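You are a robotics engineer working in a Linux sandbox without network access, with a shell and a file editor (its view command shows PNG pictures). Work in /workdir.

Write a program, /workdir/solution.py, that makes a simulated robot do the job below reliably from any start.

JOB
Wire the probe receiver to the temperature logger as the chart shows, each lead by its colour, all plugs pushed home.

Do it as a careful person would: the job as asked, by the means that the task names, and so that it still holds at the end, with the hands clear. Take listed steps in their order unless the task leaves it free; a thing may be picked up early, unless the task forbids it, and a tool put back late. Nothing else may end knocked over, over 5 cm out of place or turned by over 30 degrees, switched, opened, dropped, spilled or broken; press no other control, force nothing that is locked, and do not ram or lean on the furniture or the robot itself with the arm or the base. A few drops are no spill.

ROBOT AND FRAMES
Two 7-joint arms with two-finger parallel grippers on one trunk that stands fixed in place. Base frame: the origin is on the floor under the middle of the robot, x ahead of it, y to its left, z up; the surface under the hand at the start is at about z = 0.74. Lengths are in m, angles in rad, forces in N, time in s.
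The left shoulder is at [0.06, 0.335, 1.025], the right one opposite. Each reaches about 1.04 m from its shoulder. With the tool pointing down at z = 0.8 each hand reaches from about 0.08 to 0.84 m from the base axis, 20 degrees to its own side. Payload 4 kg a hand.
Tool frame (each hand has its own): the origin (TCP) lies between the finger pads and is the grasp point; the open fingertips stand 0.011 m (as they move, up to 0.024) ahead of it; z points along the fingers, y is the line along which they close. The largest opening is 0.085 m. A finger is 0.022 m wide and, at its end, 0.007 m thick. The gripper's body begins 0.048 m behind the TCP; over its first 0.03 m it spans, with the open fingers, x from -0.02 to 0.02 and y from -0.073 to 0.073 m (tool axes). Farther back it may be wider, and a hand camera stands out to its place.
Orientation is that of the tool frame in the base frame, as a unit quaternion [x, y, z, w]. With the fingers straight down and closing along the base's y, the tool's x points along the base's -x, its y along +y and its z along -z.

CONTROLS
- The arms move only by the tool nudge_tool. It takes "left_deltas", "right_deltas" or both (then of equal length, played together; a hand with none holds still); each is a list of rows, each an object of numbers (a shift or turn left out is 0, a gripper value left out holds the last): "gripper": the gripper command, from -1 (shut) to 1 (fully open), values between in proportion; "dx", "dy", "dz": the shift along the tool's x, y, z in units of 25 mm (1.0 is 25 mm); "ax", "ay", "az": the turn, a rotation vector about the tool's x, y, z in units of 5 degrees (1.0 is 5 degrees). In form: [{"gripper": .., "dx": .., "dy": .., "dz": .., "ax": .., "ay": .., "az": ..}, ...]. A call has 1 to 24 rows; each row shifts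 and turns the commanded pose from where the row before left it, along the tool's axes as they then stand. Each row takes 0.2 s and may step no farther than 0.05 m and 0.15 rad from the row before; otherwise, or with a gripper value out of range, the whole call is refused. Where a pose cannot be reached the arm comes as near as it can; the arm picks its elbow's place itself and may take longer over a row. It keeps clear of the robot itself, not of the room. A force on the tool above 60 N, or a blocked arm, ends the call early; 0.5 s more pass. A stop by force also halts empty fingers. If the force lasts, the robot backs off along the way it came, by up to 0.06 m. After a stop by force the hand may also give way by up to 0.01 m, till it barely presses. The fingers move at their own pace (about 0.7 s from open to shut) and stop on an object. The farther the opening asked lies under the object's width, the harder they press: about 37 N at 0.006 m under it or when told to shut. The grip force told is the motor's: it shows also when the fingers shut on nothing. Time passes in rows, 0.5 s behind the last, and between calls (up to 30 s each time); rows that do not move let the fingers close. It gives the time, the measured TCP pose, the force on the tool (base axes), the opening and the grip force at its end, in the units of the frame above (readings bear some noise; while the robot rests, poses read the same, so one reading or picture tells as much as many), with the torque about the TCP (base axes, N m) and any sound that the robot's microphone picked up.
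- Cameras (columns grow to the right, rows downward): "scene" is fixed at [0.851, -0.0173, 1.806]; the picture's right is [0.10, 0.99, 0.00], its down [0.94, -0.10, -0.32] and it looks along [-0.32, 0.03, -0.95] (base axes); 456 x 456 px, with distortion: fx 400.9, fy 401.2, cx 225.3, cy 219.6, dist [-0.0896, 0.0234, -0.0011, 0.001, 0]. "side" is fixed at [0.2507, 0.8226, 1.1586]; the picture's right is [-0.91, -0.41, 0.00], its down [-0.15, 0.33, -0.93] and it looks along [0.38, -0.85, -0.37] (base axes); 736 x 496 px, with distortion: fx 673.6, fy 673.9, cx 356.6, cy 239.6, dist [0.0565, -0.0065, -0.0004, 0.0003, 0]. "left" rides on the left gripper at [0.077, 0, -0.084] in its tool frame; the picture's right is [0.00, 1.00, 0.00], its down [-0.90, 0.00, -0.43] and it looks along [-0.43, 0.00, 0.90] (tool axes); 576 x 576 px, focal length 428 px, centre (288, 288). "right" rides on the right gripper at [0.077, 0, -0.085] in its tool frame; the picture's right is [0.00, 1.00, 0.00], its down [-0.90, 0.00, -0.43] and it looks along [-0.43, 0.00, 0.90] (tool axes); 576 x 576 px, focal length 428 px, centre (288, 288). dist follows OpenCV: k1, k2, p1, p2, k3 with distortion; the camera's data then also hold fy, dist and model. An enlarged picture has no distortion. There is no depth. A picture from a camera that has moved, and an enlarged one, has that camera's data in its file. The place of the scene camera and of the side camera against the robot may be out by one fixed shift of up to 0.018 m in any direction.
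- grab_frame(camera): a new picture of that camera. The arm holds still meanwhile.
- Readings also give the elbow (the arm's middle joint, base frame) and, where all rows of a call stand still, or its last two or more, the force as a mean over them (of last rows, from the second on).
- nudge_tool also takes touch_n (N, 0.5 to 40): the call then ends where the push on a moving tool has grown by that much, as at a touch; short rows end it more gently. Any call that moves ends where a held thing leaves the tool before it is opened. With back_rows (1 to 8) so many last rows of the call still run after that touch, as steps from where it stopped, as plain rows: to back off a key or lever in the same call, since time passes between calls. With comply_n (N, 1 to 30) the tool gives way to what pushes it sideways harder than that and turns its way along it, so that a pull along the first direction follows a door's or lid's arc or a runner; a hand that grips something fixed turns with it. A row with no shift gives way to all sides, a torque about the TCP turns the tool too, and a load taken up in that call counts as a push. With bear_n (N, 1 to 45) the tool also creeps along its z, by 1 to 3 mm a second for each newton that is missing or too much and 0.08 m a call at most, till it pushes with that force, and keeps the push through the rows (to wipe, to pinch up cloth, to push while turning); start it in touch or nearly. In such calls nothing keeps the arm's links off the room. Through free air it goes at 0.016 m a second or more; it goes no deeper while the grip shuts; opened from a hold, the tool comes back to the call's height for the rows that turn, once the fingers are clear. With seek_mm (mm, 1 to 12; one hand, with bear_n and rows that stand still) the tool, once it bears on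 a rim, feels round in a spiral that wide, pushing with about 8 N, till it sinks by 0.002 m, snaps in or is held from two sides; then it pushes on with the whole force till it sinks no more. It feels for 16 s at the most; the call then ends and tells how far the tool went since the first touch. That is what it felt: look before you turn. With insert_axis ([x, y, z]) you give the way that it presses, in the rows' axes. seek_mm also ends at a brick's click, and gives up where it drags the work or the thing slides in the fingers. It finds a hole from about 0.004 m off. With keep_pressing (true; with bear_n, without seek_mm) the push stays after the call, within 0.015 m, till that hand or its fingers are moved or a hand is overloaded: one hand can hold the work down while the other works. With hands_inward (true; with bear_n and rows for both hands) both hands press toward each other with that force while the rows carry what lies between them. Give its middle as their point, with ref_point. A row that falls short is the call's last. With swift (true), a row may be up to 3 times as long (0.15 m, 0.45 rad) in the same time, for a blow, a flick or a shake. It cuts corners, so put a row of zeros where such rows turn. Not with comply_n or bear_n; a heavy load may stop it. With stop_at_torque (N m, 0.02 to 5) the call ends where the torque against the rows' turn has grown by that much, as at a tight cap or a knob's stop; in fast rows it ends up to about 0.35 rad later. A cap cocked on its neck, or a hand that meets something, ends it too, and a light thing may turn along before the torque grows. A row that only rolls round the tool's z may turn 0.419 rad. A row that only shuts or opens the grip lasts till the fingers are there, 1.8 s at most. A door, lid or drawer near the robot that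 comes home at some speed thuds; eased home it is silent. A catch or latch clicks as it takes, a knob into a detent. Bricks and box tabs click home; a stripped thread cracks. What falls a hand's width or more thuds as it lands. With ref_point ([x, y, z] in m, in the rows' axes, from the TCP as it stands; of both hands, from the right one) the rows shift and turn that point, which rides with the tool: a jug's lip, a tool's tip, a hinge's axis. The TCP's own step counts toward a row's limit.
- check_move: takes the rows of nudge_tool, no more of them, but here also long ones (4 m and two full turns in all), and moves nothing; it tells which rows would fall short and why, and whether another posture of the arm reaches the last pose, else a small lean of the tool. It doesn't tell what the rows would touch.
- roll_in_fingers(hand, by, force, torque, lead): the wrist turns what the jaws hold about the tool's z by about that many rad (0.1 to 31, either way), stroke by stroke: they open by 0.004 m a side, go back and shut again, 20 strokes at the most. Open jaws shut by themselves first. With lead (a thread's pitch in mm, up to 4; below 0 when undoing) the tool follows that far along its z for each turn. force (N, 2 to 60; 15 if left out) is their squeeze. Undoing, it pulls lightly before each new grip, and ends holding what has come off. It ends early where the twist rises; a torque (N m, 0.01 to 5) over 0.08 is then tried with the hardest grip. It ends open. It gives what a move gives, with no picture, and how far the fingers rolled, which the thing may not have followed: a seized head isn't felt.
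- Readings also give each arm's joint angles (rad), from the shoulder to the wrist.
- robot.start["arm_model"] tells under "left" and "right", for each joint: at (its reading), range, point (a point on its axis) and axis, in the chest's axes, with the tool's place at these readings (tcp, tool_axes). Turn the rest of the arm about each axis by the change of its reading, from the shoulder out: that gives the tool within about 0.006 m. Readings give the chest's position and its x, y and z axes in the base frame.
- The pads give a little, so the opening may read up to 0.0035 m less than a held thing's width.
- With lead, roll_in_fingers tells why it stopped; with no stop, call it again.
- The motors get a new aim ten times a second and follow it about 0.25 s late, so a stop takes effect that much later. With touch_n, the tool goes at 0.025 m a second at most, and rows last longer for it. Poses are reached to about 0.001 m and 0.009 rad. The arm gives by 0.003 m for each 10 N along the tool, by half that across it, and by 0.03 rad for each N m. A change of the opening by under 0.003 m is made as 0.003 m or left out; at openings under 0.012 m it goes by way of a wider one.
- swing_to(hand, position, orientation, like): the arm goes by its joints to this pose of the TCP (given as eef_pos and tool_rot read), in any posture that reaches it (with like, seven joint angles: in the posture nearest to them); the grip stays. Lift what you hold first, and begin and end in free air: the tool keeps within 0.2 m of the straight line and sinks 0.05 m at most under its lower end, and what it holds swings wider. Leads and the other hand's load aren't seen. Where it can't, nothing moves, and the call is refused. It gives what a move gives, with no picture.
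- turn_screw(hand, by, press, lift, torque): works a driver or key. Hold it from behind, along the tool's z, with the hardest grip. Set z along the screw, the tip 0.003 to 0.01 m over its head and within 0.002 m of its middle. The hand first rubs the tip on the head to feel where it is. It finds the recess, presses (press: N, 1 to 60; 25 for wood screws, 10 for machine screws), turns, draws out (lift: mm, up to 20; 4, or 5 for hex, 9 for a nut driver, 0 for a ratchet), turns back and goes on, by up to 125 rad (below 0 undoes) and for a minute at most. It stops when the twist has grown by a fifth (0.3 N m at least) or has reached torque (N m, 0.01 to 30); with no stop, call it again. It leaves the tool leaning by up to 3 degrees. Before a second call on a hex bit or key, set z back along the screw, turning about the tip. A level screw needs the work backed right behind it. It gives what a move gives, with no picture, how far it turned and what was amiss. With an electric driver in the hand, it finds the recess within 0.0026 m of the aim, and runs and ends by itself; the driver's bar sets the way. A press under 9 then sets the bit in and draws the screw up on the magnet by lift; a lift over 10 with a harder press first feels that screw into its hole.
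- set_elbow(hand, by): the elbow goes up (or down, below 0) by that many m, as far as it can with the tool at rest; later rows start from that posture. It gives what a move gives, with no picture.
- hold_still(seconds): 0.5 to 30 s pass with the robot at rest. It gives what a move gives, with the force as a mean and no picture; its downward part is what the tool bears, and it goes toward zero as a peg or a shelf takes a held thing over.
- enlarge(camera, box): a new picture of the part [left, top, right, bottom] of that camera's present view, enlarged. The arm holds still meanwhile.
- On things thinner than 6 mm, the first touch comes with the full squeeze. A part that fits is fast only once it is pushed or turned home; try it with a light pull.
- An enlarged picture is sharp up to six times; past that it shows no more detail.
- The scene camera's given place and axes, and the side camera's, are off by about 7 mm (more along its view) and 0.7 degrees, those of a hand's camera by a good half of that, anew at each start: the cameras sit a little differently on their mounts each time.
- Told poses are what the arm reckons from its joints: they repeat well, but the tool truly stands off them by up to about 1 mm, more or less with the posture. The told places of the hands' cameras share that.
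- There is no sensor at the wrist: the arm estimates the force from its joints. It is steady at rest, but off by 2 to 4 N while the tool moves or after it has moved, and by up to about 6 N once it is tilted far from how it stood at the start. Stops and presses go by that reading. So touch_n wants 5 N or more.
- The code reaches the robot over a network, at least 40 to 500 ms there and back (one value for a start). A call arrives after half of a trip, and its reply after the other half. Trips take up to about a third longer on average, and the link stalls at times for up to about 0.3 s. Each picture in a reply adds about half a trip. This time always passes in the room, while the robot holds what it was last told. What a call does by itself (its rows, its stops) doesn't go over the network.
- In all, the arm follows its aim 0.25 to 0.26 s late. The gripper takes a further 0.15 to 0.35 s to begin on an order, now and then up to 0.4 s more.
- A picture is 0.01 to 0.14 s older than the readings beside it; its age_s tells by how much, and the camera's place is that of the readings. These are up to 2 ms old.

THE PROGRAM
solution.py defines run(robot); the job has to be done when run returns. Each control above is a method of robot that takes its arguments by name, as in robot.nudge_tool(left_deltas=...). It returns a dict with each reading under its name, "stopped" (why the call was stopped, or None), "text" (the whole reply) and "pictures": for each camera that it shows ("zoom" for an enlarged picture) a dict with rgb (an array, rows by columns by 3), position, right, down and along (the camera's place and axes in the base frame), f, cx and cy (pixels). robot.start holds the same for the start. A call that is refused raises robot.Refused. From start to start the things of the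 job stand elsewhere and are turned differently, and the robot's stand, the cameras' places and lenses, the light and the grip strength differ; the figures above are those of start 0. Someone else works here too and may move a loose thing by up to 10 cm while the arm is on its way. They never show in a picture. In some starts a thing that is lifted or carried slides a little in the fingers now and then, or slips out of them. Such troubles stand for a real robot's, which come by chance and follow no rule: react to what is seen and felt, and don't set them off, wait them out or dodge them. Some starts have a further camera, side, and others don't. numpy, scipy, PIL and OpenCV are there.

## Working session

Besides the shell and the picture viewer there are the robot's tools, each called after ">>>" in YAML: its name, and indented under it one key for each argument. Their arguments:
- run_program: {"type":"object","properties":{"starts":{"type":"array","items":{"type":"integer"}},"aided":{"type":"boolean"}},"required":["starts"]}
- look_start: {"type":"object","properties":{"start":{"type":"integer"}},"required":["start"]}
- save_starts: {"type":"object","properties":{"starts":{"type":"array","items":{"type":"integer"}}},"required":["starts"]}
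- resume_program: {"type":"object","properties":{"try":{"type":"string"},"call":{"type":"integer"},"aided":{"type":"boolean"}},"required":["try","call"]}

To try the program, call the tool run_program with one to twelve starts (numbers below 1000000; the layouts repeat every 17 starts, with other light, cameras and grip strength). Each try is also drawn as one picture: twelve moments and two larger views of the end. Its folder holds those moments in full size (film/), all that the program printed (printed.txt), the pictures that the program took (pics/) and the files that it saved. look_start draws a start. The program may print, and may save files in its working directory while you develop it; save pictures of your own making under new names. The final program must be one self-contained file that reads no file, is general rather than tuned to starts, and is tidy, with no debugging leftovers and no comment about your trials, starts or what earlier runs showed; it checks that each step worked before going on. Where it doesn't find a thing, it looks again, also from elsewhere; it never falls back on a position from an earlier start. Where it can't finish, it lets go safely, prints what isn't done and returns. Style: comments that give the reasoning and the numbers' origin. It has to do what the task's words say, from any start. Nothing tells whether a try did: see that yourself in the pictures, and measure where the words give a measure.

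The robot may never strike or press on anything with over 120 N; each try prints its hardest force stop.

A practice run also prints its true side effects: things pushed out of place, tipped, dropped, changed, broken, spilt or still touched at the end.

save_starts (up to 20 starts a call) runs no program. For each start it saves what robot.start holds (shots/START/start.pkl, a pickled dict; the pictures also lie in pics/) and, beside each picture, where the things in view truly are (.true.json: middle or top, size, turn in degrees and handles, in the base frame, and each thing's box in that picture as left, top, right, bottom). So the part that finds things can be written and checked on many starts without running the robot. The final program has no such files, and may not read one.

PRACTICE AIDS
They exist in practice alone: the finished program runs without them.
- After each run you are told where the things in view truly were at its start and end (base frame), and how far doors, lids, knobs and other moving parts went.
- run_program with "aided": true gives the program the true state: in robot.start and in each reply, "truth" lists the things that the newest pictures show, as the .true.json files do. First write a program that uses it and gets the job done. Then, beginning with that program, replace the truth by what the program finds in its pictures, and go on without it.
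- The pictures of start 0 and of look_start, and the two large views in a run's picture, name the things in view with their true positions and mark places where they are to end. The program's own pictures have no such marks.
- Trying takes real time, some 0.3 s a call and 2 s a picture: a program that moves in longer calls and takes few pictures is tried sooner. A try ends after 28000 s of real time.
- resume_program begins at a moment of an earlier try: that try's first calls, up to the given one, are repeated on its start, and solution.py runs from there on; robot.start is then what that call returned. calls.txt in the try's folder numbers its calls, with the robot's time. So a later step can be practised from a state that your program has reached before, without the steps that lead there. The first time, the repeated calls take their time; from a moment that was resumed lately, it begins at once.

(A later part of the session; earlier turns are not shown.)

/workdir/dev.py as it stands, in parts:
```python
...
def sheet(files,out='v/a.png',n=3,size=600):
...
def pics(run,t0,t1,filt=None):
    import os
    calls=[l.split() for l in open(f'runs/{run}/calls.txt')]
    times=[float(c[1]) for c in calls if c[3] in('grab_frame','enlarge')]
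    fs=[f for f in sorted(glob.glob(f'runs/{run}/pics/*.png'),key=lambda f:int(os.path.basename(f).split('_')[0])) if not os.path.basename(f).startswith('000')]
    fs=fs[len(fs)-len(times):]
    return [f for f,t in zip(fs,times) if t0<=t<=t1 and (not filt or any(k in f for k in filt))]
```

>>> run_program:
  starts: [207,215,216,217,218,220,340015,51234,77777,90210,123456,654321]

```text
start 207: the program ran to its end; ended at 1170 s after 519 calls; force stops 0; side effects: none; picture: runs/043_start207/film.png
truly, at the start (base frame, m): red lead middle [0.721, -0.292, 0.743]; red plug middle [0.872, -0.288, 0.747], turned -90.0 degrees; red plug middle [0.57, -0.296, 0.747], turned -89.0 degrees; orange lead middle [0.633, 0.155, 0.743]; orange plug middle [0.78, 0.173, 0.747], turned -78.0 degrees; orange plug middle [0.484, 0.112, 0.747], turned -78.0 degrees; purple lead middle [0.778, 0.349, 0.742]; purple plug middle [0.926, 0.392, 0.747], turned -77.0 degrees; purple plug middle [0.631, 0.323, 0.747], turned -77.0 degrees; blue lead middle [0.596, -0.2, 0.742]; blue plug middle [0.746, -0.223, 0.747], turned -99.0 degrees; blue plug middle [0.446, -0.176, 0.747], turned -99.0 degrees; white lead middle [0.654, 0.377, 0.742]; white plug middle [0.805, 0.389, 0.747], turned -86.0 degrees; white plug middle [0.503, 0.365, 0.747], turned -86.0 degrees; yellow lead middle [0.591, 0.3, 0.742]
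truly, at the end (base frame, m): red lead middle [0.703, 0.072, 0.859]; red plug middle [0.62, 0.05, 0.793], turned 93.0 degrees; red plug middle [0.712, 0.102, 0.793], turned 179.0 degrees; orange lead middle [0.658, 0.115, 0.825]; orange plug middle [0.618, 0.088, 0.793], turned -86.0 degrees; orange plug middle [0.711, 0.064, 0.793], turned -3.0 degrees; purple lead middle [0.667, -0.055, 0.862]; purple plug middle [0.71, 0.026, 0.793], turned -2.0 degrees; purple plug middle [0.625, -0.064, 0.793], turned -88.0 degrees; blue lead middle [0.658, -0.039, 0.832]; blue plug middle [0.621, 0.012, 0.793], turned 84.0 degrees; blue plug middle [0.71, -0.012, 0.793], turned -3.0 degrees; white lead middle [0.631, -0.058, 0.862]; white plug middle [0.709, -0.05, 0.793], turned -3.0 degrees; white plug middle [0.623, -0.026, 0.793], turned 179.0 degrees; yellow lead middle [0.65, -0.149, 0.863]
All leads are wired as the chart shows.

start 215: the program ran to its end; ended at 941 s after 521 calls; force stops 0; side effects: none; picture: runs/043_start215/film.png
truly, at the start (base frame, m): red lead middle [0.63, -0.228, 0.742]; red plug middle [0.781, -0.227, 0.747], turned -89.0 degrees; red plug middle [0.478, -0.229, 0.747], turned -89.0 degrees; orange lead middle [0.579, 0.31, 0.742]; orange plug middle [0.727, 0.28, 0.747], turned -102.0 degrees; orange plug middle [0.431, 0.34, 0.747], turned -102.0 degrees; purple lead middle [0.735, 0.368, 0.742]; purple plug middle [0.886, 0.38, 0.747], turned -85.0 degrees; purple plug middle [0.584, 0.355, 0.747], turned -85.0 degrees; blue lead middle [0.577, -0.166, 0.742]; blue plug middle [0.728, -0.155, 0.747], turned -86.0 degrees; blue plug middle [0.426, -0.178, 0.747], turned -86.0 degrees; white lead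 middle [0.669, 0.423, 0.742]; white plug middle [0.82, 0.404, 0.747], turned -97.0 degrees; white plug middle [0.519, 0.441, 0.747], turned -97.0 degrees; yellow lead middle [0.77, 0.27, 0.742]
truly, at the end (base frame, m): red lead middle [0.638, 0.123, 0.868]; red plug middle [0.559, 0.113, 0.793], turned 94.0 degrees; red plug middle [0.671, 0.151, 0.793], turned -179.0 degrees; orange lead middle [0.603, 0.085, 0.848]; orange plug middle [0.672, 0.113, 0.793], turned 1.0 degrees; orange plug middle [0.557, 0.151, 0.793], turned -176.0 degrees; purple lead middle [0.606, 0.008, 0.864]; purple plug middle [0.672, 0.075, 0.793], turned 0.0 degrees; purple plug middle [0.567, -0.001, 0.793], turned -176.0 degrees; blue lead middle [0.641, 0.024, 0.841]; blue plug middle [0.673, 0.037, 0.793], turned -2.0 degrees; blue plug middle [0.562, 0.075, 0.793], turned -88.0 degrees; white lead middle [0.589, 0.004, 0.867]; white plug middle [0.674, -0.001, 0.793], turned -2.0 degrees; white plug middle [0.564, 0.037, 0.793], turned -179.0 degrees; yellow lead middle [0.625, -0.038, 0.85]
All leads are wired as the chart shows.

start 216: the program ran to its end; ended at 1067 s after 580 calls; force stops 0; side effects: none; picture: runs/043_start216/film.png
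truly, at the start (base frame, m): red lead middle [0.54, -0.317, 0.742]; red plug middle [0.689, -0.288, 0.747], turned -79.0 degrees; red plug middle [0.391, -0.346, 0.747], turned -79.0 degrees; orange lead middle [0.55, 0.147, 0.742]; orange plug middle [0.7, 0.126, 0.747], turned -98.0 degrees; orange plug middle [0.4, 0.168, 0.747], turned -98.0 degrees; purple lead middle [0.548, 0.274, 0.742]; purple plug middle [0.696, 0.244, 0.747], turned -101.0 degrees; purple plug middle [0.399, 0.304, 0.747], turned -101.0 degrees; blue lead middle [0.599, -0.364, 0.742]; blue plug middle [0.747, -0.333, 0.747], turned -78.0 degrees; blue plug middle [0.451, -0.395, 0.747], turned -78.0 degrees; white lead middle [0.626, 0.345, 0.742]; white plug middle [0.777, 0.34, 0.747], turned -92.0 degrees; white plug middle [0.474, 0.35, 0.747], turned -92.0 degrees; yellow lead middle [0.705, 0.178, 0.742]
truly, at the end (base frame, m): red lead middle [0.654, 0.004, 0.859]; red plug middle [0.573, -0.007, 0.793], turned 89.0 degrees; red plug middle [0.665, 0.025, 0.793], turned -177.0 degrees; orange lead middle [0.643, 0.02, 0.844]; orange plug middle [0.573, 0.03, 0.793], turned 179.0 degrees; orange plug middle [0.667, -0.012, 0.793], turned 1.0 degrees; purple lead middle [0.602, -0.111, 0.866]; purple plug middle [0.668, -0.05, 0.793], turned -1.0 degrees; purple plug middle [0.572, -0.122, 0.793], turned -180.0 degrees; blue lead middle [0.639, -0.09, 0.852]; blue plug middle [0.573, -0.046, 0.793], turned 87.0 degrees; blue plug middle [0.67, -0.088, 0.793], turned 91.0 degrees; white lead middle [0.653, -0.098, 0.834]; white plug middle [0.573, -0.084, 0.793], turned 175.0 degrees; white plug middle [0.672, -0.126, 0.793], turned -3.0 degrees; yellow lead middle [0.634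, -0.171, 0.859]
All leads are wired as the chart shows.

start 217: the program ran to its end; ended at 1072 s after 520 calls; force stops 0; side effects: none; picture: runs/043_start217/film.png
truly, at the start (base frame, m): red lead middle [0.53, -0.39, 0.742]; red plug middle [0.684, -0.403, 0.747], turned -91.0 degrees; red plug middle [0.381, -0.4, 0.747], turned -91.0 degrees; orange lead middle [0.584, 0.12, 0.742]; orange plug middle [0.724, 0.158, 0.747], turned -78.0 degrees; orange plug middle [0.443, 0.09, 0.747], turned -87.0 degrees; purple lead middle [0.695, 0.25, 0.743]; purple plug middle [0.846, 0.228, 0.747], turned -98.0 degrees; purple plug middle [0.545, 0.272, 0.747], turned -98.0 degrees; blue lead middle [0.581, -0.28, 0.742]; blue plug middle [0.728, -0.316, 0.747], turned -104.0 degrees; blue plug middle [0.434, -0.244, 0.747], turned -104.0 degrees; white lead middle [0.605, 0.247, 0.743]; white plug middle [0.757, 0.23, 0.747], turned -93.0 degrees; white plug middle [0.454, 0.265, 0.747], turned -96.0 degrees; yellow lead middle [0.559, 0.108, 0.743]
truly, at the end (base frame, m): red lead middle [0.648, -0.023, 0.85]; red plug middle [0.577, 0.003, 0.793], turned 90.0 degrees; red plug middle [0.669, 0.016, 0.793], turned 88.0 degrees; orange lead middle [0.604, -0.032, 0.85]; orange plug middle [0.667, -0.022, 0.793], turned -2.0 degrees; orange plug middle [0.577, 0.041, 0.793], turned -179.0 degrees; purple lead middle [0.604, -0.119, 0.865]; purple plug middle [0.666, -0.06, 0.793], turned -2.0 degrees; purple plug middle [0.577, -0.111, 0.793], turned 180.0 degrees; blue lead middle [0.628, -0.097, 0.853]; blue plug middle [0.664, -0.098, 0.793], turned -4.0 degrees; blue plug middle [0.577, -0.035, 0.793], turned -91.0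 degrees; white lead middle [0.582, -0.118, 0.861]; white plug middle [0.663, -0.136, 0.793], turned -6.0 degrees; white plug middle [0.577, -0.073, 0.793], turned 177.0 degrees; yellow lead middle [0.62, -0.16, 0.861]
All leads are wired as the chart shows.

start 218: the program ran to its end; ended at 1088 s after 526 calls; force stops 0; side effects: none; picture: runs/043_start218/film.png
truly, at the start (base frame, m): red lead middle [0.785, -0.387, 0.742]; red plug middle [0.932, -0.424, 0.747], turned -104.0 degrees; red plug middle [0.638, -0.35, 0.747], turned -104.0 degrees; orange lead middle [0.594, 0.16, 0.742]; orange plug middle [0.744, 0.139, 0.747], turned -98.0 degrees; orange plug middle [0.444, 0.181, 0.747], turned -98.0 degrees; purple lead middle [0.599, 0.309, 0.742]; purple plug middle [0.743, 0.262, 0.747], turned -108.0 degrees; purple plug middle [0.455, 0.355, 0.747], turned -108.0 degrees; blue lead middle [0.632, -0.294, 0.742]; blue plug middle [0.781, -0.317, 0.747], turned -99.0 degrees; blue plug middle [0.482, -0.271, 0.747], turned -99.0 degrees; white lead middle [0.802, 0.318, 0.742]; white plug middle [0.951, 0.295, 0.747], turned -99.0 degrees; white plug middle [0.652, 0.342, 0.747], turned -99.0 degrees; yellow lead middle [0.575, 0.226, 0.742]
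truly, at the end (base frame, m): red lead middle [0.702, -0.01, 0.858]; red plug middle [0.613, -0.02, 0.793], turned 90.0 degrees; red plug middle [0.727, 0.014, 0.793], turned 176.0 degrees; orange lead middle [0.702, 0.018, 0.854]; orange plug middle [0.612, 0.018, 0.793], turned -180.0 degrees; orange plug middle [0.724, -0.024, 0.793], turned -6.0 degrees; purple lead middle [0.648, -0.116, 0.868]; purple plug middle [0.721, -0.062, 0.793], turned -1.0 degrees; purple plug middle [0.614, -0.134, 0.793], turned -179.0 degrees; blue lead middle [0.683, -0.088, 0.854]; blue plug middle [0.613, -0.058, 0.793], turned 90.0 degrees; blue plug middle [0.718, -0.1, 0.793], turned 91.0 degrees; white lead middle [0.686, -0.116, 0.834]; white plug middle [0.613, -0.096, 0.793], turned 177.0 degrees; white plug middle [0.716, -0.138, 0.793], turned 4.0 degrees; yellow lead middle [0.675, -0.176, 0.862]
All leads are wired as the chart shows.

start 220: the program ran to its end; ended at 1162 s after 495 calls; force stops 0; side effects: none; picture: runs/043_start220/film.png
truly, at the start (base frame, m): red lead middle [0.546, -0.28, 0.742]; red plug middle [0.693, -0.244, 0.747], turned -76.0 degrees; red plug middle [0.399, -0.316, 0.747], turned -76.0 degrees; orange lead middle [0.565, 0.248, 0.742]; orange plug middle [0.713, 0.219, 0.747], turned -101.0 degrees; orange plug middle [0.416, 0.277, 0.747], turned -101.0 degrees; purple lead middle [0.669, 0.303, 0.742]; purple plug middle [0.82, 0.316, 0.747], turned -85.0 degrees; purple plug middle [0.518, 0.289, 0.747], turned -85.0 degrees; blue lead middle [0.725, -0.25, 0.742]; blue plug middle [0.874, -0.297, 0.747], turned -100.0 degrees; blue plug middle [0.575, -0.247, 0.747], turned -100.0 degrees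; white lead middle [0.594, 0.4, 0.742]; white plug middle [0.738, 0.447, 0.747], turned -72.0 degrees; white plug middle [0.45, 0.352, 0.747], turned -72.0 degrees; yellow lead middle [0.741, 0.229, 0.742]
truly, at the end (base frame, m): red lead middle [0.621, 0.023, 0.867]; red plug middle [0.558, 0.034, 0.793], turned 92.0 degrees; red plug middle [0.65, 0.049, 0.793], turned 94.0 degrees; orange lead middle [0.593, -0.004, 0.829]; orange plug middle [0.652, 0.012, 0.793], turned 4.0 degrees; orange plug middle [0.556, 0.072, 0.793], turned -178.0 degrees; purple lead middle [0.588, -0.084, 0.861]; purple plug middle [0.655, -0.026, 0.793], turned 3.0 degrees; purple plug middle [0.562, -0.08, 0.793], turned -178.0 degrees; blue lead middle [0.608, -0.067, 0.812]; blue plug middle [0.658, -0.064, 0.793], turned 3.0 degrees; blue plug middle [0.559, -0.004, 0.793], turned 177.0 degrees; white lead middle [0.576, -0.087, 0.861]; white plug middle [0.661, -0.102, 0.793], turned 0.0 degrees; white plug middle [0.56, -0.042, 0.793], turned 179.0 degrees; yellow lead middle [0.588, -0.175, 0.866]
All leads are wired as the chart shows.

start 340015: the program ran to its end; ended at 1049 s after 532 calls; force stops 0; side effects: none; picture: runs/043_start340015/film.png
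truly, at the start (base frame, m): red lead middle [0.772, -0.289, 0.742]; red plug middle [0.923, -0.284, 0.747], turned -88.0 degrees; red plug middle [0.62, -0.294, 0.747], turned -88.0 degrees; orange lead middle [0.635, 0.141, 0.742]; orange plug middle [0.786, 0.148, 0.747], turned -87.0 degrees; orange plug middle [0.483, 0.134, 0.747], turned -87.0 degrees; purple lead middle [0.814, 0.23, 0.742]; purple plug middle [0.964, 0.211, 0.747], turned -97.0 degrees; purple plug middle [0.663, 0.25, 0.747], turned -98.0 degrees; blue lead middle [0.609, -0.224, 0.742]; blue plug middle [0.76, -0.235, 0.747], turned -94.0 degrees; blue plug middle [0.458, -0.212, 0.747], turned -95.0 degrees; white lead middle [0.584, 0.391, 0.742]; white plug middle [0.724, 0.448, 0.747], turned -68.0 degrees; white plug middle [0.443, 0.335, 0.747], turned -68.0 degrees; yellow lead middle [0.663, 0.216, 0.742]
truly, at the end (base frame, m): red lead middle [0.676, 0.02, 0.858]; red plug middle [0.712, 0.061, 0.793], turned -1.0 degrees; red plug middle [0.602, 0.022, 0.793], turned -94.0 degrees; orange lead middle [0.652, 0.001, 0.859]; orange plug middle [0.712, 0.023, 0.793], turned -1.0 degrees; orange plug middle [0.605, 0.06, 0.793], turned 176.0 degrees; purple lead middle [0.654, -0.034, 0.854]; purple plug middle [0.594, -0.092, 0.793], turned 175.0 degrees; purple plug middle [0.712, -0.015, 0.793], turned 88.0 degrees; blue lead middle [0.68, -0.068, 0.852]; blue plug middle [0.712, -0.053, 0.793], turned -2.0 degrees; blue plug middle [0.599, -0.016, 0.793], turned 176.0 degrees; white lead middle [0.65, -0.061, 0.838]; white plug middle [0.711, -0.091, 0.793], turned -2.0 degrees; white plug middle [0.597, -0.054, 0.793], turned 84.0 degrees; yellow lead middle [0.63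, -0.169, 0.869]
All leads are wired as the chart shows.

start 51234: the program ran to its end; ended at 1043 s after 508 calls; force stops 0; side effects: none; picture: runs/043_start51234/film.png
truly, at the start (base frame, m): red lead middle [0.53, -0.39, 0.742]; red plug middle [0.684, -0.403, 0.747], turned -91.0 degrees; red plug middle [0.381, -0.4, 0.747], turned -91.0 degrees; orange lead middle [0.584, 0.12, 0.742]; orange plug middle [0.724, 0.158, 0.747], turned -78.0 degrees; orange plug middle [0.443, 0.091, 0.747], turned -87.0 degrees; purple lead middle [0.695, 0.25, 0.743]; purple plug middle [0.845, 0.229, 0.747], turned -98.0 degrees; purple plug middle [0.545, 0.272, 0.747], turned -98.0 degrees; blue lead middle [0.581, -0.28, 0.742]; blue plug middle [0.728, -0.316, 0.747], turned -104.0 degrees; blue plug middle [0.434, -0.244, 0.747], turned -104.0 degrees; white lead middle [0.605, 0.247, 0.743]; white plug middle [0.757, 0.231, 0.747], turned -93.0 degrees; white plug middle [0.453, 0.265, 0.747], turned -96.0 degrees; yellow lead middle [0.559, 0.109, 0.743]
truly, at the end (base frame, m): red lead middle [0.648, -0.023, 0.849]; red plug middle [0.577, 0.003, 0.793], turned 90.0 degrees; red plug middle [0.669, 0.016, 0.793], turned 88.0 degrees; orange lead middle [0.604, -0.038, 0.833]; orange plug middle [0.668, -0.022, 0.793], turned -3.0 degrees; orange plug middle [0.577, 0.041, 0.793], turned 179.0 degrees; purple lead middle [0.598, -0.114, 0.862]; purple plug middle [0.666, -0.06, 0.793], turned -3.0 degrees; purple plug middle [0.577, -0.111, 0.793], turned -180.0 degrees; blue lead middle [0.613, -0.102, 0.859]; blue plug middle [0.577, -0.035, 0.793], turned -89.0 degrees; blue plug middle [0.665, -0.098, 0.793], turned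 -94.0 degrees; white lead middle [0.583, -0.118, 0.861]; white plug middle [0.664, -0.136, 0.793], turned -6.0 degrees; white plug middle [0.577, -0.073, 0.793], turned 177.0 degrees; yellow lead middle [0.632, -0.155, 0.86]
All leads are wired as the chart shows.

start 77777: the program ran to its end; ended at 1022 s after 510 calls; force stops 0; side effects: none; picture: runs/043_start77777/film.png
truly, at the start (base frame, m): red lead middle [0.774, -0.258, 0.742]; red plug middle [0.918, -0.304, 0.747], turned -108.0 degrees; red plug middle [0.629, -0.212, 0.747], turned -108.0 degrees; orange lead middle [0.557, 0.225, 0.744]; orange plug middle [0.71, 0.232, 0.747], turned -90.0 degrees; orange plug middle [0.406, 0.228, 0.747], turned -89.0 degrees; purple lead middle [0.664, 0.291, 0.742]; purple plug middle [0.815, 0.298, 0.747], turned -87.0 degrees; purple plug middle [0.512, 0.284, 0.747], turned -87.0 degrees; blue lead middle [0.597, -0.254, 0.742]; blue plug middle [0.748, -0.262, 0.747], turned -93.0 degrees; blue plug middle [0.445, -0.246, 0.747], turned -93.0 degrees; white lead middle [0.576, 0.383, 0.742]; white plug middle [0.725, 0.358, 0.747], turned -99.0 degrees; white plug middle [0.427, 0.408, 0.747], turned -99.0 degrees; yellow lead middle [0.661, 0.215, 0.742]
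truly, at the end (base frame, m): red lead middle [0.646, 0.035, 0.849]; red plug middle [0.667, 0.08, 0.793], turned 0.0 degrees; red plug middle [0.56, 0.033, 0.793], turned -90.0 degrees; orange lead middle [0.6, 0.006, 0.838]; orange plug middle [0.668, 0.042, 0.793], turned 0.0 degrees; orange plug middle [0.559, 0.071, 0.793], turned -178.0 degrees; purple lead middle [0.599, -0.064, 0.863]; purple plug middle [0.668, 0.004, 0.793], turned -1.0 degrees; purple plug middle [0.563, -0.081, 0.793], turned -178.0 degrees; blue lead middle [0.634, -0.043, 0.847]; blue plug middle [0.561, -0.005, 0.793], turned 88.0 degrees; blue plug middle [0.668, -0.034, 0.793], turned 91.0 degrees; white lead middle [0.582, -0.077, 0.862]; white plug middle [0.669, -0.072, 0.793], turned -3.0 degrees; white plug middle [0.562, -0.043, 0.793], turned 179.0 degrees; yellow lead middle [0.594, -0.158, 0.865]
All leads are wired as the chart shows.

start 90210: the program ran to its end; ended at 981 s after 505 calls; force stops 0; side effects: none; picture: runs/043_start90210/film.png
truly, at the start (base frame, m): red lead middle [0.597, -0.349, 0.742]; red plug middle [0.747, -0.335, 0.747], turned -85.0 degrees; red plug middle [0.446, -0.363, 0.747], turned -85.0 degrees; orange lead middle [0.58, 0.225, 0.744]; orange plug middle [0.723, 0.203, 0.747], turned -103.0 degrees; orange plug middle [0.433, 0.24, 0.747], turned -96.0 degrees; purple lead middle [0.696, 0.244, 0.742]; purple plug middle [0.837, 0.198, 0.747], turned -108.0 degrees; purple plug middle [0.557, 0.293, 0.747], turned -112.0 degrees; blue lead middle [0.547, -0.249, 0.742]; blue plug middle [0.696, -0.276, 0.747], turned -100.0 degrees; blue plug middle [0.398, -0.222, 0.747], turned -100.0 degrees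; white lead middle [0.525, 0.401, 0.742]; white plug middle [0.675, 0.38, 0.747], turned -98.0 degrees; white plug middle [0.375, 0.421, 0.747], turned -98.0 degrees; yellow lead middle [0.595, 0.32, 0.742]
truly, at the end (base frame, m): red lead middle [0.646, 0.04, 0.857]; red plug middle [0.56, 0.021, 0.793], turned 89.0 degrees; red plug middle [0.664, 0.071, 0.793], turned 178.0 degrees; orange lead middle [0.643, 0.07, 0.853]; orange plug middle [0.559, 0.059, 0.793], turned 178.0 degrees; orange plug middle [0.663, 0.033, 0.793], turned -3.0 degrees; purple lead middle [0.612, -0.031, 0.857]; purple plug middle [0.559, -0.093, 0.793], turned 178.0 degrees; purple plug middle [0.662, -0.005, 0.793], turned 87.0 degrees; blue lead middle [0.627, -0.047, 0.862]; blue plug middle [0.559, -0.017, 0.793], turned 88.0 degrees; blue plug middle [0.661, -0.043, 0.793], turned 88.0 degrees; white lead middle [0.58, -0.057, 0.861]; white plug middle [0.659, -0.081, 0.793], turned -7.0 degrees; white plug middle [0.559, -0.055, 0.793], turned 92.0 degrees; yellow lead middle [0.593, -0.126, 0.822]
All leads are wired as the chart shows.

start 123456: the program ran to its end; ended at 1083 s after 518 calls; force stops 0; side effects: none; picture: runs/043_start123456/film.png
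truly, at the start (base frame, m): red lead middle [0.774, -0.258, 0.742]; red plug middle [0.918, -0.304, 0.747], turned -108.0 degrees; red plug middle [0.629, -0.212, 0.747], turned -108.0 degrees; orange lead middle [0.557, 0.225, 0.744]; orange plug middle [0.709, 0.233, 0.747], turned -90.0 degrees; orange plug middle [0.406, 0.228, 0.747], turned -89.0 degrees; purple lead middle [0.664, 0.291, 0.742]; purple plug middle [0.815, 0.298, 0.747], turned -87.0 degrees; purple plug middle [0.512, 0.284, 0.747], turned -87.0 degrees; blue lead middle [0.597, -0.254, 0.742]; blue plug middle [0.748, -0.262, 0.747], turned -93.0 degrees; blue plug middle [0.446, -0.245, 0.747], turned -93.0 degrees; white lead middle [0.576, 0.383, 0.742]; white plug middle [0.725, 0.358, 0.747], turned -99.0 degrees; white plug middle [0.426, 0.408, 0.747], turned -99.0 degrees; yellow lead middle [0.661, 0.215, 0.742]
truly, at the end (base frame, m): red lead middle [0.648, 0.036, 0.848]; red plug middle [0.667, 0.08, 0.793], turned 1.0 degrees; red plug middle [0.56, 0.033, 0.793], turned -88.0 degrees; orange lead middle [0.6, 0.006, 0.836]; orange plug middle [0.668, 0.042, 0.793], turned 0.0 degrees; orange plug middle [0.559, 0.071, 0.793], turned -178.0 degrees; purple lead middle [0.6, -0.064, 0.863]; purple plug middle [0.668, 0.004, 0.793], turned 0.0 degrees; purple plug middle [0.563, -0.081, 0.793], turned -178.0 degrees; blue lead middle [0.634, -0.044, 0.846]; blue plug middle [0.561, -0.005, 0.793], turned 89.0 degrees; blue plug middle [0.668, -0.034, 0.793], turned 91.0 degrees; white lead middle [0.582, -0.076, 0.861]; white plug middle [0.669, -0.072, 0.793], turned -2.0 degrees; white plug middle [0.562, -0.043, 0.793], turned 179.0 degrees; yellow lead middle [0.594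, -0.159, 0.865]
All leads are wired as the chart shows.

start 654321: the program ran to its end; ended at 1030 s after 491 calls; force stops 0; side effects: none; picture: runs/043_start654321/film.png
truly, at the start (base frame, m): red lead middle [0.597, -0.349, 0.742]; red plug middle [0.747, -0.335, 0.747], turned -85.0 degrees; red plug middle [0.446, -0.363, 0.747], turned -85.0 degrees; orange lead middle [0.58, 0.225, 0.744]; orange plug middle [0.723, 0.203, 0.747], turned -103.0 degrees; orange plug middle [0.433, 0.24, 0.747], turned -96.0 degrees; purple lead middle [0.696, 0.244, 0.742]; purple plug middle [0.837, 0.198, 0.747], turned -108.0 degrees; purple plug middle [0.557, 0.292, 0.747], turned -112.0 degrees; blue lead middle [0.547, -0.249, 0.742]; blue plug middle [0.696, -0.276, 0.747], turned -100.0 degrees; blue plug middle [0.398, -0.222, 0.747], turned -100.0 degrees; white lead middle [0.526, 0.401, 0.742]; white plug middle [0.676, 0.38, 0.747], turned -98.0 degrees; white plug middle [0.375, 0.421, 0.747], turned -98.0 degrees; yellow lead middle [0.595, 0.319, 0.742]
truly, at the end (base frame, m): red lead middle [0.643, 0.04, 0.862]; red plug middle [0.559, 0.021, 0.793], turned 90.0 degrees; red plug middle [0.664, 0.071, 0.793], turned 178.0 degrees; orange lead middle [0.595, 0.0, 0.843]; orange plug middle [0.663, 0.033, 0.793], turned -2.0 degrees; orange plug middle [0.56, 0.059, 0.793], turned -179.0 degrees; purple lead middle [0.608, -0.031, 0.847]; purple plug middle [0.558, -0.093, 0.793], turned 179.0 degrees; purple plug middle [0.662, -0.005, 0.793], turned 87.0 degrees; blue lead middle [0.628, -0.047, 0.861]; blue plug middle [0.559, -0.017, 0.793], turned 88.0 degrees; blue plug middle [0.661, -0.043, 0.793],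 turned 89.0 degrees; white lead middle [0.579, -0.057, 0.859]; white plug middle [0.66, -0.081, 0.793], turned -6.0 degrees; white plug middle [0.559, -0.055, 0.793], turned 92.0 degrees; yellow lead middle [0.593, -0.127, 0.821]
All leads are wired as the chart shows.
```

```bash
cd /workdir && cat > endsheet.py <<'P'
import sys,glob,os,cv2,numpy as np
from dev import sheet
def inspection(run):
    fs=sorted(glob.glob(f'runs/{run}/pics/*.png'),key=lambda f:int(os.path.basename(f).split('_')[0]))
    k=max(i for i,f in enumerate(fs) if f.endswith('_left.png'))
    return fs[k],fs[k+1:]
runs=sys.argv[2:]
ims=[]
for r in runs:
    top,views=inspection(r)
    im=cv2.imread(views[0]);im=(255*(im/255.)**0.75).astype(np.uint8)
    im=cv2.resize(im[60:440,60:520],None,fx=1.5,fy=1.5,interpolation=cv2.INTER_CUBIC)
    cv2.putText(im,r+' views %d'%len(views),(5,20),0,0.6,(0,255,255),2,cv2.LINE_AA)
    ims.append(im)
while len(ims)%2: ims.append(ims[0]*0)
cv2.imwrite(sys.argv[1],np.vstack([np.hstack(ims[i:i+2]) for i in range(0,len(ims),2)]))
P
R=$(ls runs | grep ^043_); set -- $R; python endsheet.py v/e1.png $1 $2 $3 $4; python endsheet.py v/e2.png $5 $6 $7 $8; shift 8; python endsheet.py v/e3.png $@; cat runs/043_start207/printed.txt
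```

```text
All leads are wired as the chart shows.
```

View /workdir/v/e1.png

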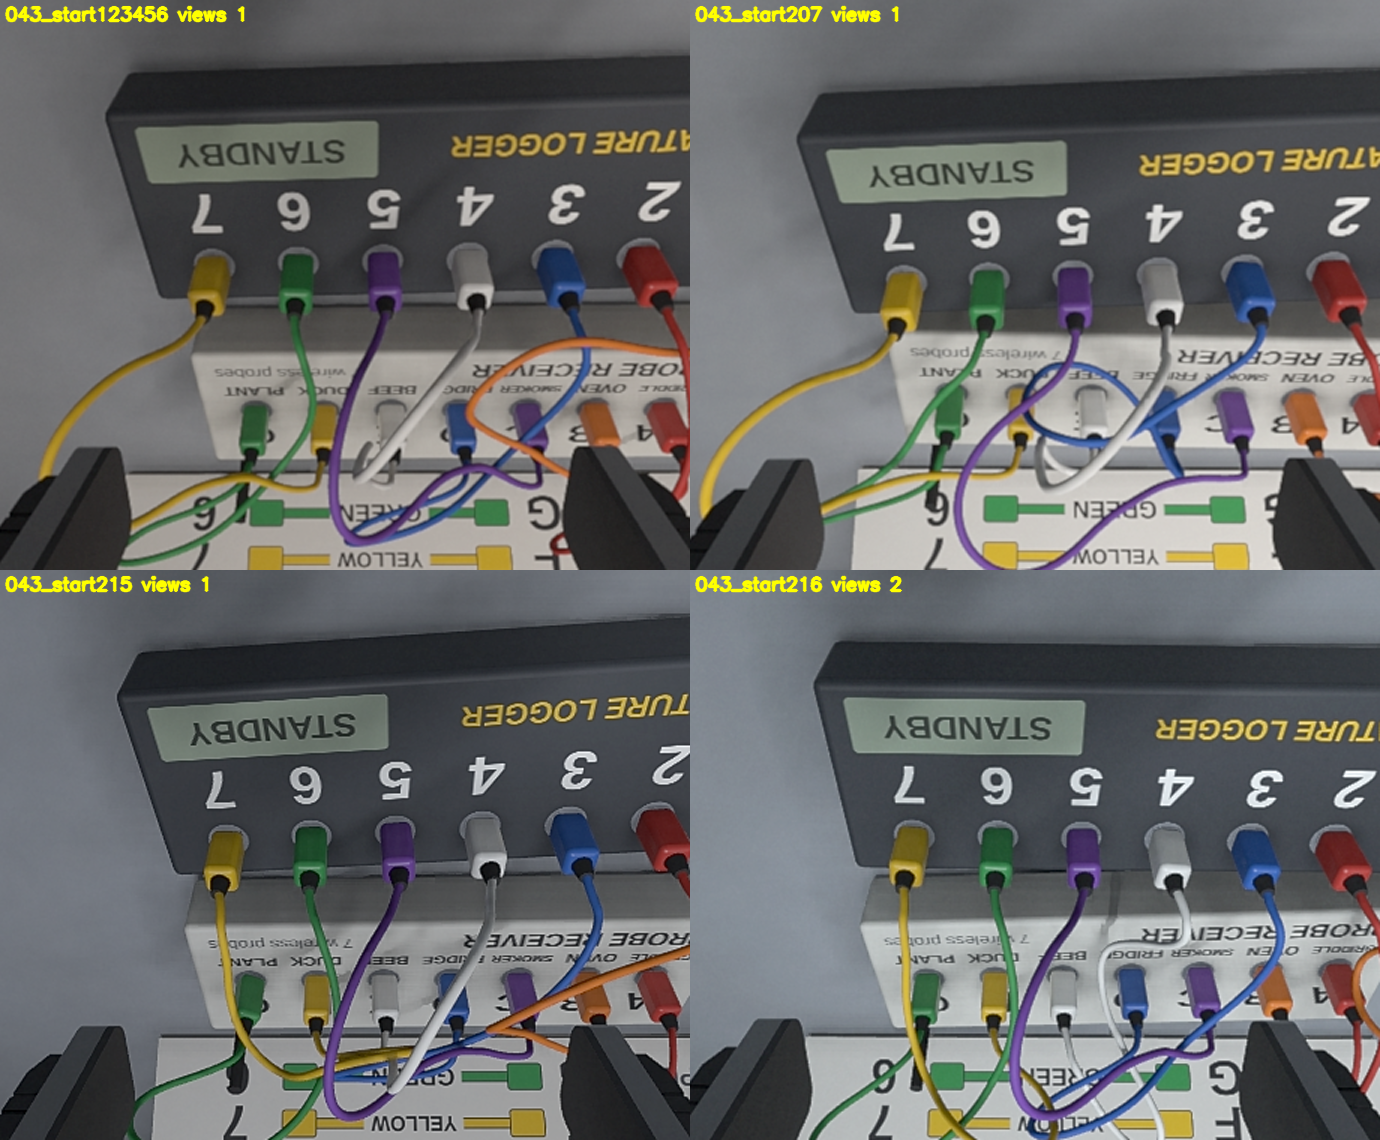

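View /workdir/v/e2.png

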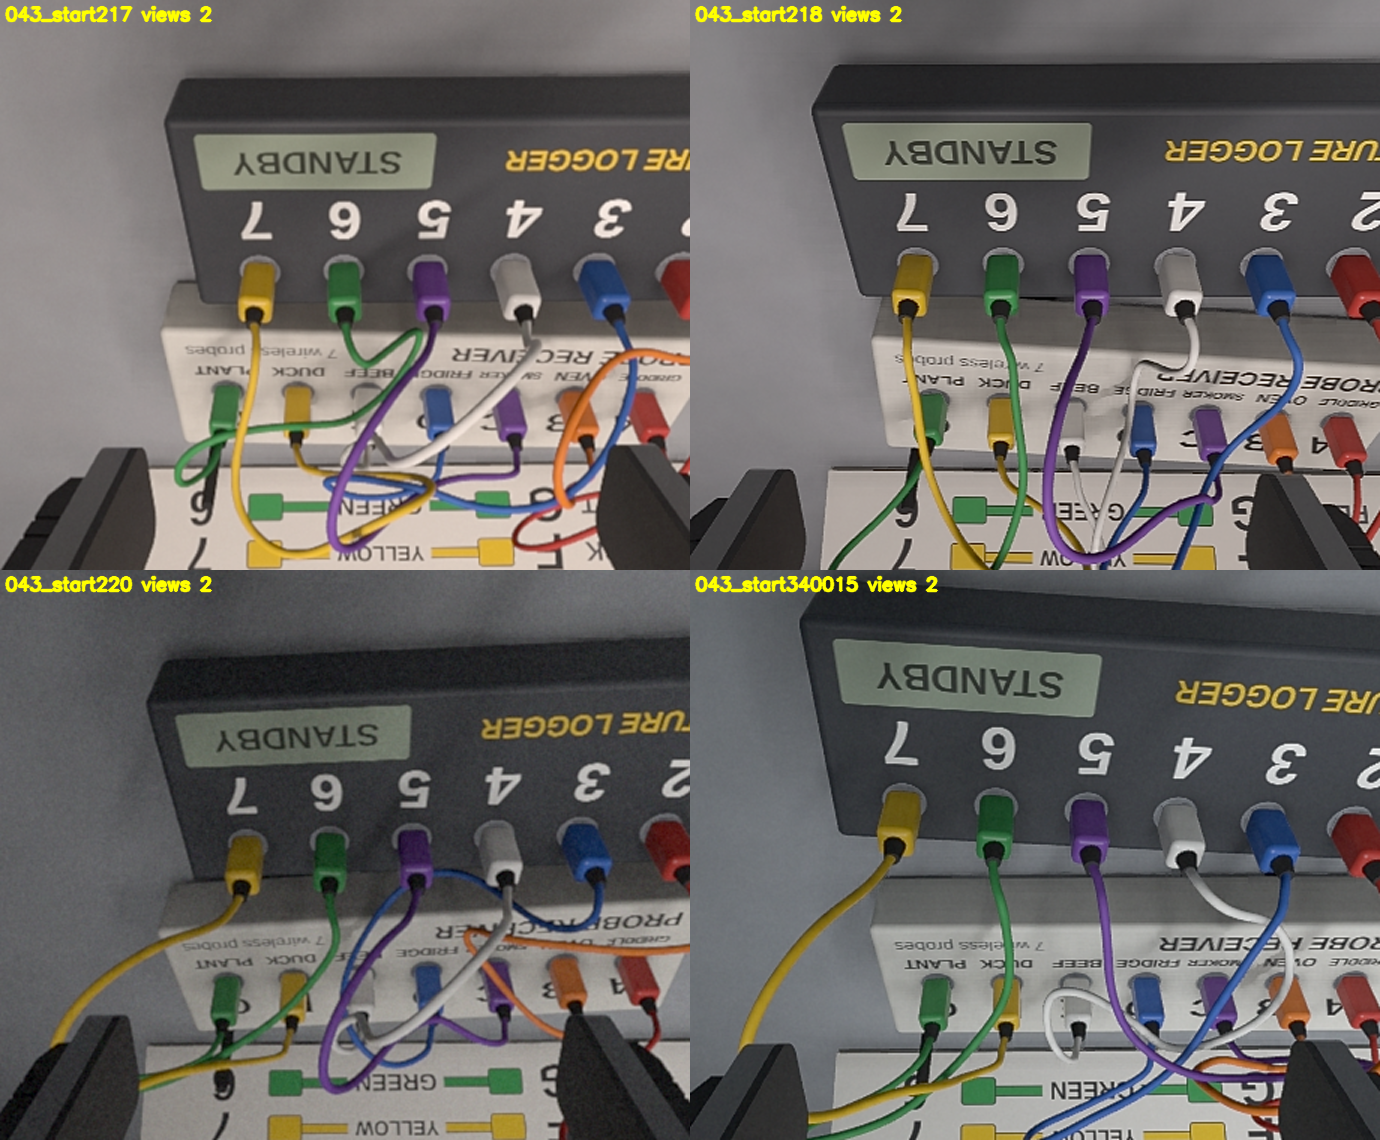

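View /workdir/v/e3.png

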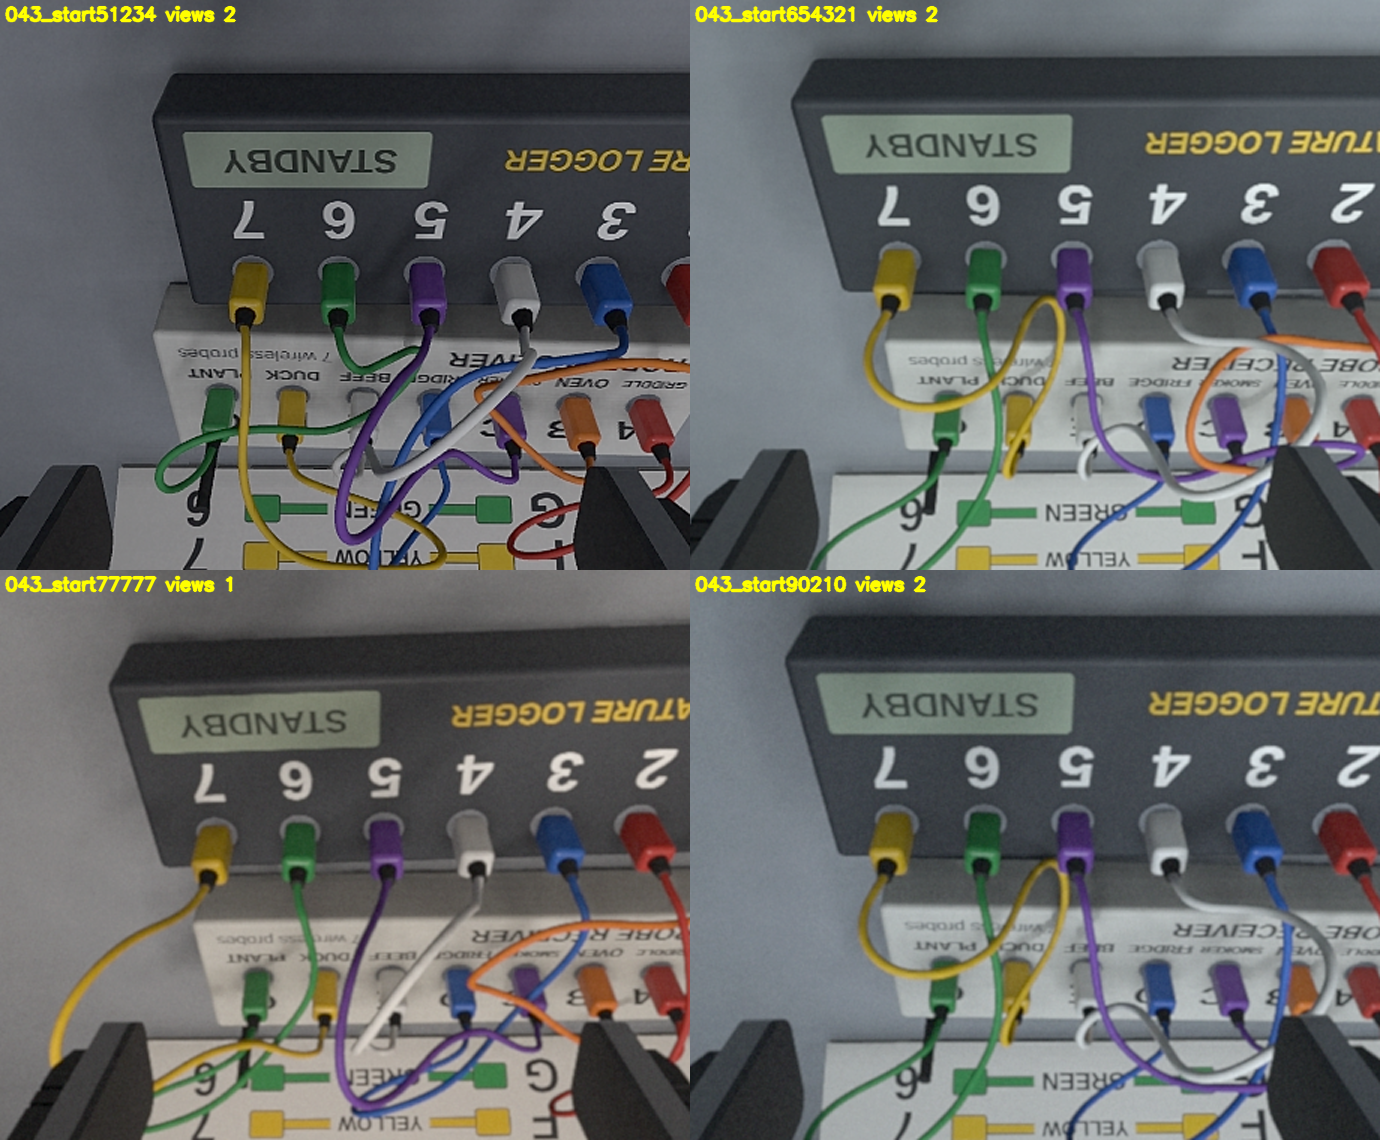

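```bash
cd /workdir && head -5 runs/043_start207/calls.txt | cut -c1-250; for d in runs/043_*; do echo "$d $(wc -l < $d/calls.txt) seek:$(grep -c seek $d/calls.txt) thud:$(grep -c -i thud $d/calls.txt) check:$(grep -c check_move $d/calls.txt)"; done
```

```text
1 9.4 s swing_to
2 17.9 s swing_to
3 20.7 s nudge_tool
4 21.1 s grab_frame
5 25.2 s nudge_tool
runs/043_start123456 518 seek:0 thud:0 check:8
runs/043_start207 519 seek:0 thud:0 check:9
runs/043_start215 521 seek:0 thud:0 check:10
runs/043_start216 580 seek:0 thud:0 check:17
runs/043_start217 520 seek:0 thud:0 check:11
runs/043_start218 526 seek:0 thud:0 check:10
runs/043_start220 495 seek:0 thud:0 check:8
runs/043_start340015 532 seek:0 thud:0 check:11
runs/043_start51234 508 seek:0 thud:0 check:11
runs/043_start654321 491 seek:0 thud:0 check:10
runs/043_start77777 510 seek:0 thud:0 check:8
runs/043_start90210 505 seek:0 thud:0 check:13
```

```bash
cd /workdir && python - <<'P'
import glob,os
from dev import *
run='043_start216'
calls=[l.split() for l in open(f'runs/{run}/calls.txt')]
print([c[1] for c in calls if c[3]=='check_move'])
import random
random.seed(5)
print([17*random.randrange(20,58000)+k for k in (0,1,4,5,6,7,9,10,12,14,16,3)])
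P
./fs.sh $(ls runs | grep -E "^(02[89]|03[0-3])_start(12|29|46)$") 2>/dev/null | head -30
```

```text
['93.6', '203.5', '203.6', '203.7', '239.7', '320.2', '430.0', '430.1', '430.2', '466.6', '574.6', '680.3', '819.1', '819.1', '819.2', '855.0', '965.1']
[694314, 284921, 826765, 399777, 886267, 769580, 937882, 824663, 726779, 590866, 32656, 936584]
```

View /workdir/runs/043_start216/film.png

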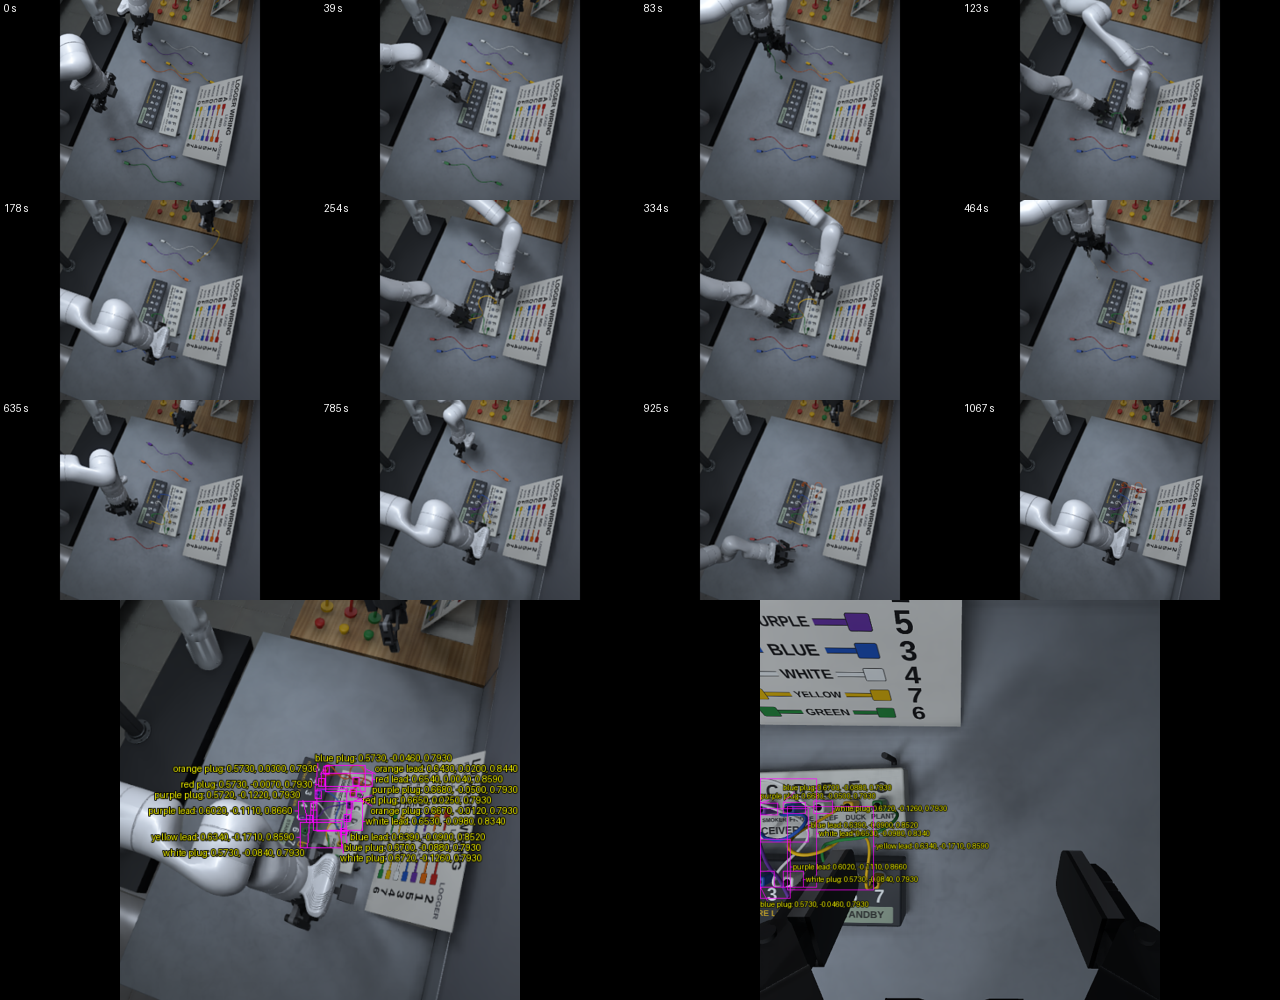

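```bash
cd /workdir && awk '$2>238 && $2<325' runs/043_start216/calls.txt | awk '{printf "%s:%s ", $2, substr($4,1,3)}'; python - <<'P'
from dev import *
fs=pics('043_start216',248,300)
print(fs)
sheet(fs[:12],n=4,size=380)
P
```

```text
239.0:nud 239.1:enl 239.7:che 241.6:nud 242.7:nud 244.1:nud 244.2:enl 247.0:nud 250.5:nud 250.6:enl 254.0:nud 254.1:enl 256.9:nud 256.9:enl 257.0:enl 257.1:enl 257.5:enl 259.5:nud 261.7:nud 263.2:nud 264.6:nud 264.6:enl 266.5:nud 283.6:nud 285.2:nud 286.6:nud 286.6:enl 287.6:nud 290.0:nud 293.8:nud 297.5:nud 298.9:nud 302.6:nud 305.3:nud 306.9:nud 309.7:nud 315.0:nud 317.6:nud 317.6:enl 318.1:enl 319.7:nud 319.7:enl 320.2:che 321.8:nud 322.9:nud 324.3:nud 324.4:enl ['runs/043_start216/pics/160_zoom.png', 'runs/043_start216/pics/163_zoom.png', 'runs/043_start216/pics/165_zoom.png', 'runs/043_start216/pics/166_zoom.png', 'runs/043_start216/pics/167_zoom.png', 'runs/043_start216/pics/168_zoom.png', 'runs/043_start216/pics/173_zoom.png', 'runs/043_start216/pics/179_zoom.png']
```

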